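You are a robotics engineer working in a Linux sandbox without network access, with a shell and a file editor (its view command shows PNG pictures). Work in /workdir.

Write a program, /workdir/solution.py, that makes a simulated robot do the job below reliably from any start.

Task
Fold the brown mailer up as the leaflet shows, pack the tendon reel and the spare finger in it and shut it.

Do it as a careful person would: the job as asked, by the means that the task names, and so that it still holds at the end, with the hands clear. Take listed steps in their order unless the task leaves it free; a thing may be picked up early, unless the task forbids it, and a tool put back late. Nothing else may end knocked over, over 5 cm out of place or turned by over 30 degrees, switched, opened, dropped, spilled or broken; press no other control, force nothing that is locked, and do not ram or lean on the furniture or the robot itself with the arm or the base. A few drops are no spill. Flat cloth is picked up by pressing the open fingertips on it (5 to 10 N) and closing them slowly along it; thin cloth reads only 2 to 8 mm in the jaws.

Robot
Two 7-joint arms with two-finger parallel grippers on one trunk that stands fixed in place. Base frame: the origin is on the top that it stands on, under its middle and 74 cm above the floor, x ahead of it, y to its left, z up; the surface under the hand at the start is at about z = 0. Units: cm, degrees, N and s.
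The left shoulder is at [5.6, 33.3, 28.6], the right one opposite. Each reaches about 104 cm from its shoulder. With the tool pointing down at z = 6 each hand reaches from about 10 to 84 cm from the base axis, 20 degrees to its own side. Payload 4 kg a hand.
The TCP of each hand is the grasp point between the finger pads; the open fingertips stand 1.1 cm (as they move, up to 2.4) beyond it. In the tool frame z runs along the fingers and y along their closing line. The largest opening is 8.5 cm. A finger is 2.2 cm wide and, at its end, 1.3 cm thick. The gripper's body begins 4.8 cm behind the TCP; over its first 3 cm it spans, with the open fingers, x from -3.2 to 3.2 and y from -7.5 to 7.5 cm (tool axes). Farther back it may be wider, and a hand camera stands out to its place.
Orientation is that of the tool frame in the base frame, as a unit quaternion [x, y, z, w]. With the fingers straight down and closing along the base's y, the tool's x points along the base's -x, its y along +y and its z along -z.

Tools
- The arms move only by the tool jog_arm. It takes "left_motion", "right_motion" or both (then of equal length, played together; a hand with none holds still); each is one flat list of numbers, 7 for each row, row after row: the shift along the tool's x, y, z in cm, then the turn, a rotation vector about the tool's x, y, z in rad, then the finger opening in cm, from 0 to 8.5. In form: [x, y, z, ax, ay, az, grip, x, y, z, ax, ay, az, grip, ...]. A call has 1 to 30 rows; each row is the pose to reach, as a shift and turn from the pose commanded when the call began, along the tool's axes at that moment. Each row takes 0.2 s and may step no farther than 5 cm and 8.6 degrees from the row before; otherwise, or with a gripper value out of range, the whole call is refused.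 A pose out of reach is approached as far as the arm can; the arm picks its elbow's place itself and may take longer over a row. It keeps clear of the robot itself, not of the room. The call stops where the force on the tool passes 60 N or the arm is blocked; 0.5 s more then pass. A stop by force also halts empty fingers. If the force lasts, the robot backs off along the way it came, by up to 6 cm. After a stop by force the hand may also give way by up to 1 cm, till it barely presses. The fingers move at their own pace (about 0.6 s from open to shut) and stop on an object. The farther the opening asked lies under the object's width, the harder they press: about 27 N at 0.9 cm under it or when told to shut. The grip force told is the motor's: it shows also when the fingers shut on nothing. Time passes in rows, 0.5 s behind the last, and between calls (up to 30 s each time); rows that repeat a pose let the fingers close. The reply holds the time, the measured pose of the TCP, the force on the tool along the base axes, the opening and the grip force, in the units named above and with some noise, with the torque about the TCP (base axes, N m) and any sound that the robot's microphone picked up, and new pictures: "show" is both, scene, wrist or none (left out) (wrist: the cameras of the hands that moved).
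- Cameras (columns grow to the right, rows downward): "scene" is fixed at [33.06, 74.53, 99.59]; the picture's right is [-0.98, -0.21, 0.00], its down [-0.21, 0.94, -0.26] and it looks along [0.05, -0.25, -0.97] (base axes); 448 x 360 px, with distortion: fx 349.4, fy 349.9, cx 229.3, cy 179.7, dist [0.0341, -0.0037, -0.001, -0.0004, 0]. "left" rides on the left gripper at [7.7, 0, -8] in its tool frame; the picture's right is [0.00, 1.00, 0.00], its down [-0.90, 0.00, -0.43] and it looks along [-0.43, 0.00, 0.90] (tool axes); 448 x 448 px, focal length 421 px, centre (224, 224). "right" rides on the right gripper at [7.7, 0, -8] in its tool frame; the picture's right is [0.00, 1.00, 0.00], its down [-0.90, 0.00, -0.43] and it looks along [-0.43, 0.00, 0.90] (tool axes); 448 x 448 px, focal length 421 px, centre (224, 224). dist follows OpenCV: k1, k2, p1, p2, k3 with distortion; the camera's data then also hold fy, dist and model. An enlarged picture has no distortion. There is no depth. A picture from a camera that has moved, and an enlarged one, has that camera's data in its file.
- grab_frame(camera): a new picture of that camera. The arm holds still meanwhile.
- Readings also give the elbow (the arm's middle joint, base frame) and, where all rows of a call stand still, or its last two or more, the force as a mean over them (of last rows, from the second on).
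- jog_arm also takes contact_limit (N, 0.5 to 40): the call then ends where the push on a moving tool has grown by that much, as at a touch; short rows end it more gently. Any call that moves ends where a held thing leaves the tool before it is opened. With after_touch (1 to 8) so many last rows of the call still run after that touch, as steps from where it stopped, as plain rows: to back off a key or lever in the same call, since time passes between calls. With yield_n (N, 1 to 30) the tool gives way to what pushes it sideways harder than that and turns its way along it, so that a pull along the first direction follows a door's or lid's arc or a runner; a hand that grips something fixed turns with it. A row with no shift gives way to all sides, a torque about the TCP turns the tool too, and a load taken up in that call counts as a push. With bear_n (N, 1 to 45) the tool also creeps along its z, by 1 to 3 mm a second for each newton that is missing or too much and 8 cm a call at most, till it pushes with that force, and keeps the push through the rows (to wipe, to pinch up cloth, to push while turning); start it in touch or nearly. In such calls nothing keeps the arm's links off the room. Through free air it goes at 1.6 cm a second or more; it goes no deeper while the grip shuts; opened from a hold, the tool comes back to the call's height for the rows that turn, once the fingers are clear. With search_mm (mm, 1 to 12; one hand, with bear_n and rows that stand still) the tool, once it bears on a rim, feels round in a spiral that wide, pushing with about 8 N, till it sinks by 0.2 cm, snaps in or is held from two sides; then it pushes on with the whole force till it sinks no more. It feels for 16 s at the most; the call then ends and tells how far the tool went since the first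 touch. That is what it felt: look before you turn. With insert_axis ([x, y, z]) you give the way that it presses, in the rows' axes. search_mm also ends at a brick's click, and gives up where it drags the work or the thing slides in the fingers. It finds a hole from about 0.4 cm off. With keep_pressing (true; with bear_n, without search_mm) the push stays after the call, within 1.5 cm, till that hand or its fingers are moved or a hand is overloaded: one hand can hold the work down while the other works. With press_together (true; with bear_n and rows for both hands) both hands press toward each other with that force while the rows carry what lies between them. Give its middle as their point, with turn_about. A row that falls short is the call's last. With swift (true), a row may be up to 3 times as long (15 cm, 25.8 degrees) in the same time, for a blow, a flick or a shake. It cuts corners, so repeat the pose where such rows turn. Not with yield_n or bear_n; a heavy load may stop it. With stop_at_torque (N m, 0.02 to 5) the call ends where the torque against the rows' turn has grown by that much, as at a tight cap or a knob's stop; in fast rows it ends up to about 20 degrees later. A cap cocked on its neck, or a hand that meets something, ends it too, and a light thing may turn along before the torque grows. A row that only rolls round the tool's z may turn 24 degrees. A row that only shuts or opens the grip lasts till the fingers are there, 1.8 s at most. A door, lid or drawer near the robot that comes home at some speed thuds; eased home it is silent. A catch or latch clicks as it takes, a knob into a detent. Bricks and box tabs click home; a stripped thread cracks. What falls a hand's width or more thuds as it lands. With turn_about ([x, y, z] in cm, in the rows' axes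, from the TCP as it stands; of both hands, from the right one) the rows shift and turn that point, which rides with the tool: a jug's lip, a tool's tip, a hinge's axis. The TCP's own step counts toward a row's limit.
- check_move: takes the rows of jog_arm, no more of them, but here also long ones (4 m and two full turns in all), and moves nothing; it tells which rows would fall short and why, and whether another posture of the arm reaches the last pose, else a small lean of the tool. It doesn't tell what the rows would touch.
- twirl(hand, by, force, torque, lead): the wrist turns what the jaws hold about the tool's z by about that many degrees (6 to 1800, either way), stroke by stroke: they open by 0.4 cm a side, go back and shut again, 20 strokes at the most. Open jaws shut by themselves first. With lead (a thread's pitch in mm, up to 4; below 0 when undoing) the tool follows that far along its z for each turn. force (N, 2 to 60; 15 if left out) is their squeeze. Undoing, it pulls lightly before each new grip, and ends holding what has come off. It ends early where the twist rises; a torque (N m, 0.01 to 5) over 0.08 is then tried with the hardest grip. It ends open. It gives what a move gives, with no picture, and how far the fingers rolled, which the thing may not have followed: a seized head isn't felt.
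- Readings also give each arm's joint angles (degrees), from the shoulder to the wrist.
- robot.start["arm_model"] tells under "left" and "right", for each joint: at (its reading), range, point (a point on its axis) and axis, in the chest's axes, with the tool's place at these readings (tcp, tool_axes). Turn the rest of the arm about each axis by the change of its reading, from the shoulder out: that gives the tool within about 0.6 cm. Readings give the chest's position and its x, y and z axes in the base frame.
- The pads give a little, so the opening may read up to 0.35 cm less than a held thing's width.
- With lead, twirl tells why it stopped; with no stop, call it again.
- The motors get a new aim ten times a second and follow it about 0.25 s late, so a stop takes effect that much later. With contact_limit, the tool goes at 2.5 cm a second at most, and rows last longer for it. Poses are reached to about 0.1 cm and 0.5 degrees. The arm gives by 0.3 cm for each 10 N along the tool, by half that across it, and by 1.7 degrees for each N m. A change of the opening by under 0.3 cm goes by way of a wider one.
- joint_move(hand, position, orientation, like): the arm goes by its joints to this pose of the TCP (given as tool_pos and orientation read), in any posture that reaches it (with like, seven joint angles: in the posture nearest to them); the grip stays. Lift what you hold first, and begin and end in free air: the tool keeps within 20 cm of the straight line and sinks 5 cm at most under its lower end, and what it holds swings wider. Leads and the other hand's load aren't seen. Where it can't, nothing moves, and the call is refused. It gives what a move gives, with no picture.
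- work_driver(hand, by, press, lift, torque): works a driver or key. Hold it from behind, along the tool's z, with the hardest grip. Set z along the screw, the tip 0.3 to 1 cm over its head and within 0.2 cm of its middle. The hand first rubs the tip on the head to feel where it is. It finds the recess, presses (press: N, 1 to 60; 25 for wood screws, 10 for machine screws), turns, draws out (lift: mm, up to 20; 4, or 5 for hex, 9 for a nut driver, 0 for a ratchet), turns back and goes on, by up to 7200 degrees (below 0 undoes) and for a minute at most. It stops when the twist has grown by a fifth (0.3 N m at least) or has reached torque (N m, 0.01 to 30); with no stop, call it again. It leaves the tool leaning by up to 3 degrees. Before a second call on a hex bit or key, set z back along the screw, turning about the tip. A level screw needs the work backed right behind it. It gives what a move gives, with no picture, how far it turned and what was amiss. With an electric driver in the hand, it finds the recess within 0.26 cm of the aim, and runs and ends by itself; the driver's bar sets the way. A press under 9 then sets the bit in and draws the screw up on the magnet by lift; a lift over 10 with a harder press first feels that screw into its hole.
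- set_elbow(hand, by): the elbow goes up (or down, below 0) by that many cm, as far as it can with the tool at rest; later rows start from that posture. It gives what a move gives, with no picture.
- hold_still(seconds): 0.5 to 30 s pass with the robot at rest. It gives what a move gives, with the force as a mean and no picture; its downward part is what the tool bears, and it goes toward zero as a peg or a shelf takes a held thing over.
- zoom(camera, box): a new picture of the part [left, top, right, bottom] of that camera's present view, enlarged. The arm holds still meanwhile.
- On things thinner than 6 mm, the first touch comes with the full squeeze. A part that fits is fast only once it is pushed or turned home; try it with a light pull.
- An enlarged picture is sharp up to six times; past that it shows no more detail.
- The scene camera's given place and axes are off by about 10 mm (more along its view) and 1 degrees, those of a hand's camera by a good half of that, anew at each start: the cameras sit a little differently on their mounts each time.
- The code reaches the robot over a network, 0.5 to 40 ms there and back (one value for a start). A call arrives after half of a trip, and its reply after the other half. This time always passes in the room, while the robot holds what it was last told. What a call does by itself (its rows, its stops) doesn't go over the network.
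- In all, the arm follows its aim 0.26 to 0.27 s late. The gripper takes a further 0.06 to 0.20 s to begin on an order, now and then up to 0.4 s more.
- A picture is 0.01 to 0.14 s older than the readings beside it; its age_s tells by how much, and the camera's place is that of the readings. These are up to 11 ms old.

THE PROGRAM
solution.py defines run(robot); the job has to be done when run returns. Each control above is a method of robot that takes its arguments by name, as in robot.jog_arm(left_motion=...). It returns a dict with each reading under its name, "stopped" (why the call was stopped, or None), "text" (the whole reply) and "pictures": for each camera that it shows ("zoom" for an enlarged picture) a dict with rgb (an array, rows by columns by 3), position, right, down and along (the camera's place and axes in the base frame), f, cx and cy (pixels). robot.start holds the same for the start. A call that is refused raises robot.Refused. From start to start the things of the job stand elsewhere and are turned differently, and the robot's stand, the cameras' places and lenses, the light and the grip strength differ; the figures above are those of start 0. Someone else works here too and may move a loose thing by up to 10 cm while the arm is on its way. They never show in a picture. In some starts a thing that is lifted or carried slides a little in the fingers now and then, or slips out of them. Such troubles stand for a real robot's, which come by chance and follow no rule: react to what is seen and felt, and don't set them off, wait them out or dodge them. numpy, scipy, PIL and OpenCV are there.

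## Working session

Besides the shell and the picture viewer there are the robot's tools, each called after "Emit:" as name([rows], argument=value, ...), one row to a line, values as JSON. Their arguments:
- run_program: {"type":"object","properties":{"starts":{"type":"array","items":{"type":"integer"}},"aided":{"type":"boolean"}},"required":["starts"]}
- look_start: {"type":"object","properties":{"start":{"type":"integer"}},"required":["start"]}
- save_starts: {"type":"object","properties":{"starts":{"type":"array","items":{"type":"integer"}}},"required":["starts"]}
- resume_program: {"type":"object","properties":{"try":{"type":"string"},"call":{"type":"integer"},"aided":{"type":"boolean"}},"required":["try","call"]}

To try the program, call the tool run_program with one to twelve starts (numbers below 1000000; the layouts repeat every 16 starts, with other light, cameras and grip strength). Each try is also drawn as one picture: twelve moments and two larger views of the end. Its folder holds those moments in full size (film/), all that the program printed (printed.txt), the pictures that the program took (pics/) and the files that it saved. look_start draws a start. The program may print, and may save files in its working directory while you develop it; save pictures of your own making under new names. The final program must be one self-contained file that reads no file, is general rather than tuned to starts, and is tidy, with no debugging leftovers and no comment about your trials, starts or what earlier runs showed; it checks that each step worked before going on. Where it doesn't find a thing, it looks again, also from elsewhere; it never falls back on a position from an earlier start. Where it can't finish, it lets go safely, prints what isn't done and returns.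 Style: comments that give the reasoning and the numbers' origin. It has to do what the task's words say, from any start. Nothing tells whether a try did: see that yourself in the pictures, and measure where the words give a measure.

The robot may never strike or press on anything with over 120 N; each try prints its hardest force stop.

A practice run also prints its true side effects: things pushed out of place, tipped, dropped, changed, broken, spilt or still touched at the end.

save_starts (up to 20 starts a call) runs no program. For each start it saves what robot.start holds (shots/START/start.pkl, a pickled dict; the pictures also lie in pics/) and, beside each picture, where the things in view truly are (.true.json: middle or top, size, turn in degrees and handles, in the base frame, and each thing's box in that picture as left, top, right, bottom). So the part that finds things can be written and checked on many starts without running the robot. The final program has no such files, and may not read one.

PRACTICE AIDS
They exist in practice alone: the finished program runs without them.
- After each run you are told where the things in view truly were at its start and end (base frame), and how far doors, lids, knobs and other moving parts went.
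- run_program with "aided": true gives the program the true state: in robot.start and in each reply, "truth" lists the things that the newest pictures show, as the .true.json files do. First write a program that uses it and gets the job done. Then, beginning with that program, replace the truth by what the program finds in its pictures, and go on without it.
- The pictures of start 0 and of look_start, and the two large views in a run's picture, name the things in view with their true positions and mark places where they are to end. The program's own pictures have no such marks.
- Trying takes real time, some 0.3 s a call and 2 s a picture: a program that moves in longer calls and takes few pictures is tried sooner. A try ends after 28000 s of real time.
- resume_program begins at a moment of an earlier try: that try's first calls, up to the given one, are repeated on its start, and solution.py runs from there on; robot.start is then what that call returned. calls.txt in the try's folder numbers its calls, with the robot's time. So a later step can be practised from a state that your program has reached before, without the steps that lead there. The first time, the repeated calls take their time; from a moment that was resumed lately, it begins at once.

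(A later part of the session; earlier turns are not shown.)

View /workdir/v/ends.png

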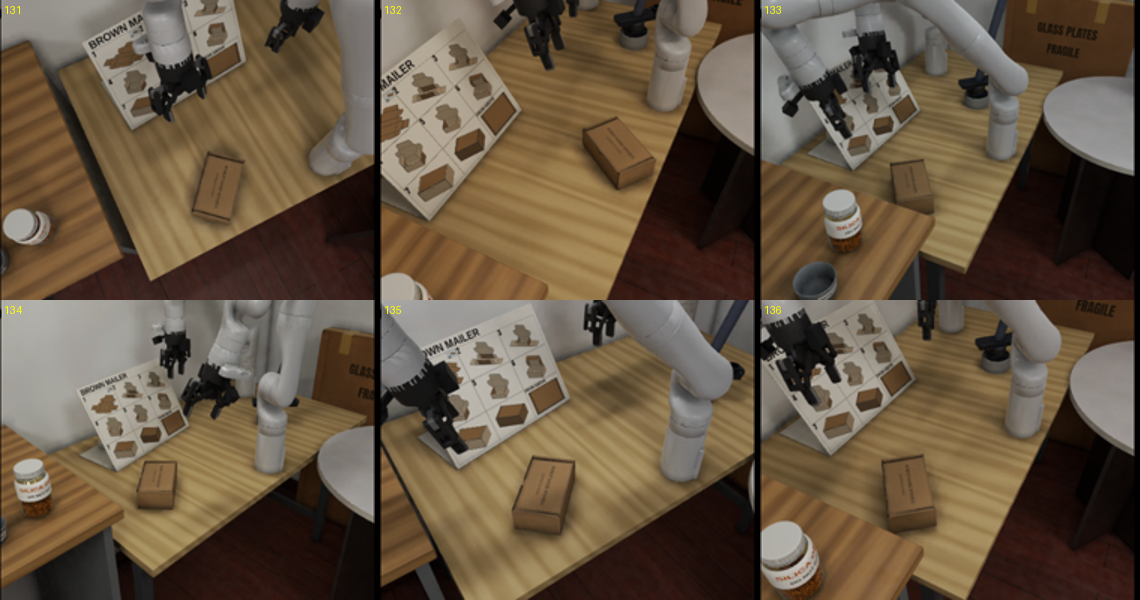

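View /workdir/runs/083_start137/film.png

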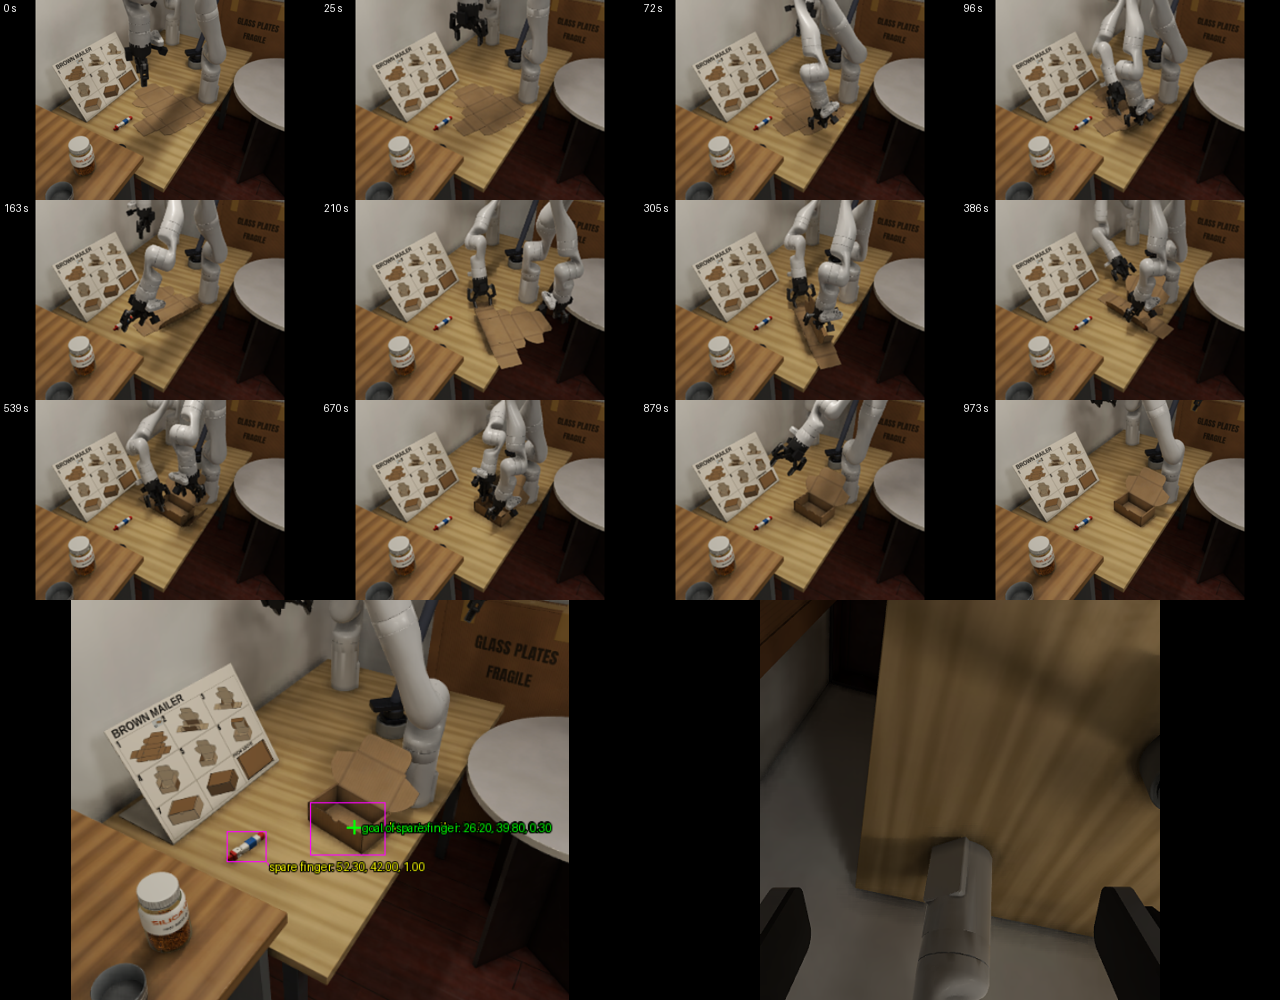

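View /workdir/runs/083_start138/film.png

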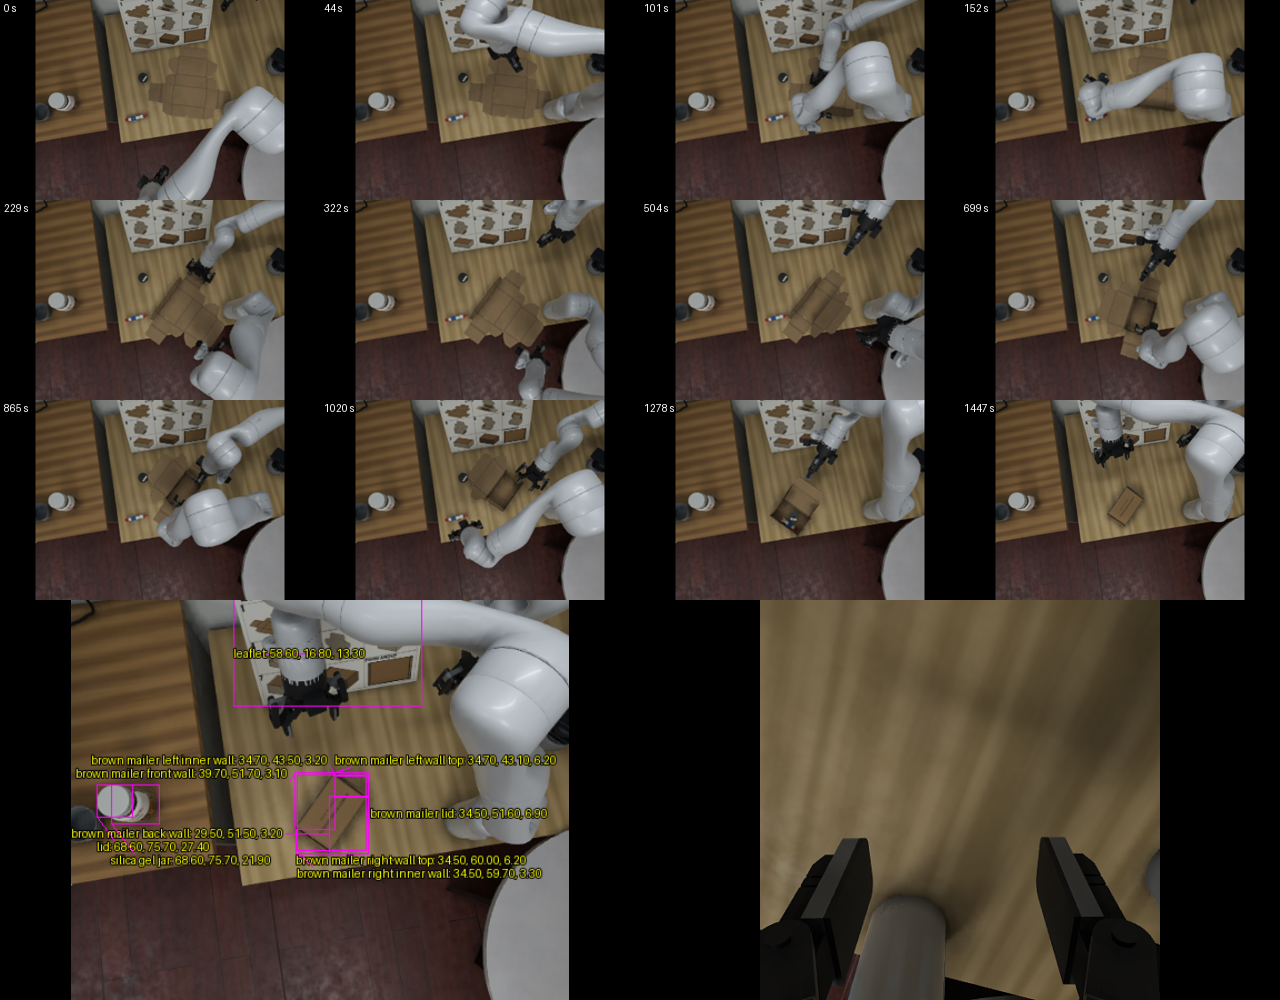

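View /workdir/runs/083_start139/film.png

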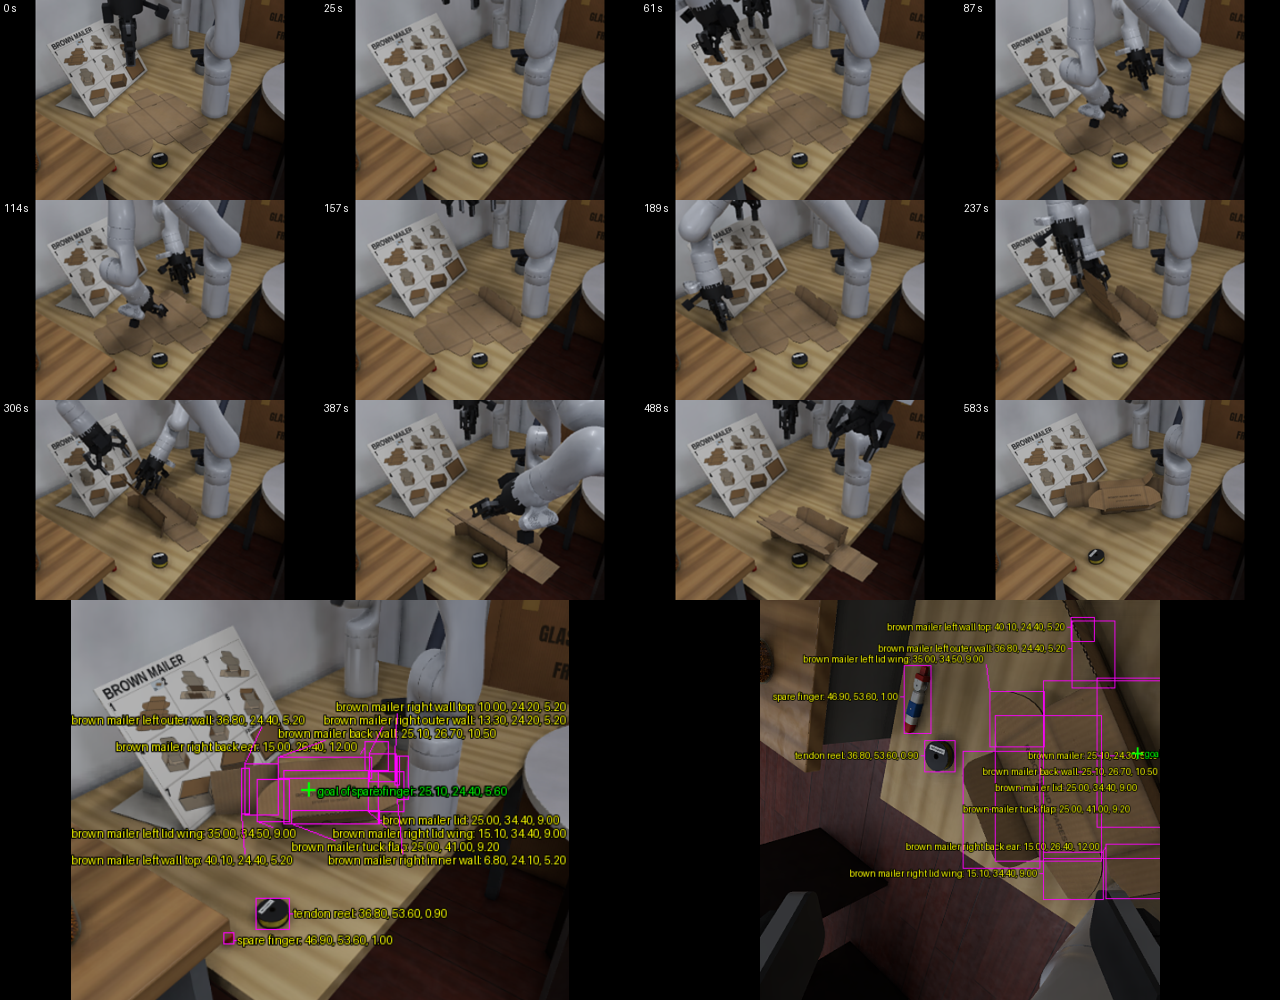

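```bash
cd /workdir; for f in runs/08[12]_start*/log.txt; do if grep -q "== 16" $f; then echo "$(echo $f | cut -d/ -f2): $(sed -n '/== 16/,$p' $f | grep -oE " lid=-?[0-9]+|Trying again to shut" | tr '\n' ' ')"; fi; done; sed -n 440,474p src/b_strokes.py; sed -n 660,672p src/b_strokes.py; cmp solution.py runs/083_start131/solution.py && echo same-as-tested
```

```text
081_start100:  lid=47 Trying again to shut  lid=51 Trying again to shut  lid=90 
081_start102:  lid=47 Trying again to shut  lid=87 
081_start103:  lid=89 
081_start104:  lid=89 
081_start105:  lid=91 
081_start107:  lid=88 
081_start108:  lid=85 
081_start110:  lid=87 
081_start97:  lid=90 
081_start99:  lid=90 
082_start112:  lid=91 
082_start114:  lid=92 
082_start117:  lid=94 
082_start120:  lid=90 
082_start121:  lid=91 
082_start122:  lid=92 
082_start125:  lid=86 
082_start126:  lid=86 
082_start127:  lid=51 Trying again to shut  lid=88 
        return Pose(on_panel('lid', (x, 21.15 - behind), now, 0) - corner, R, grip), now

    def roof(tilt, tuck, lean, down):
        """The front tip is so far down the flap; the rule of sines gives the rest."""
        front, rear, ridge = np.sin(np.radians([tilt + tuck - 90 + lean, 90 - tilt - lean, tuck]))
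        return at(tilt, tuck, lean, down * front / rear, down * ridge / rear + 0.1)

    knots = np.array([(24, loose, 32, 3.6), (32, 62, 18, 3.6), (39, 76, 8, 3.6), (45, 90, 0, 3.6), (49, 104, 0, 3.6),
                      (52, 121, 0, 3.4), (58, 120, 0, 2.9), (64, 113, 0, 2.35), (70, 104, 0, 1.8)])
    if first < 22:
        start = at(first, loose, 46)[0]
        start = start._replace(p=start.p + Y * 1.5 - Z)
        path = [(backed_off(start, 7), folds), (start, folds)]
        path += [at(tilt, loose, np.interp(tilt, [first, 22], [46, 38])) for tilt in range(first, 22, 7)]
        path += [at(22, loose, 38, grip=grip) for grip in (7, 5.5, 4.7, 4.7)]
    else:
        # Half shut already, the lid would give before the flap.  Sliding up the flap, the front tip holds it back.
        tilt = min(first - 3, 52)
        knots[:6] = np.linspace((tilt, loose, np.interp(tilt, [24, 45], [32, 0]), 4.2), knots[5], 6)
        start = roof(*knots[0])[0]
        path = [(backed_off(start, by), folds) for by in (7, 2)]
    path += [roof(*row) for a, b in zip(knots, knots[1:]) for row in np.linspace(a, b, 3, endpoint=False)]
    path += [at(tilt, 100, 0, 5.25, grip)
             for tilt, grip in ((70, 5.1), (72, 5.3), (74, 5.6), (76, 5.9), (77, 6.2), (78, 6.5), (79, 6.8), (80, 6.8))]
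    path += [at(tilt, 90, 0, 5.25, 6.8) for tilt in (83, 86, 88, 90, 91, 91, 91, 91)]
    return path + [(backed_off(path[-1][0], 5), path[-1][1])]


# ---------------------------------------------------------------------------- steps

def some(items, count):
    """So many items spread evenly over a list, with both of its ends."""
    return [items[k] for k in np.linspace(0, len(items) - 1, count).round().astype(int)]



def tuck_step(folds):
    choices = itertools.product((-2.5, 0, 2.5), (0, 180))
    return Step('tuck', 'tuck flap', folds, ['tuck flap'], lambda *choice: tuck_stroke(folds, *choice), choices, None)


def shut_step(folds):
    choices = itertools.product((-2.5, 0, 2.5), (0, 180), (0, -10, 10, -20, 20))
    return Step('shut', 'lid', folds, ['lid', 'tuck flap', 'front wall'], lambda *choice: shut_stroke(folds, *choice),
                choices, lambda hold: hold.kind == 'rim')


def repeatable(folds, make, *arguments):
same-as-tested
```

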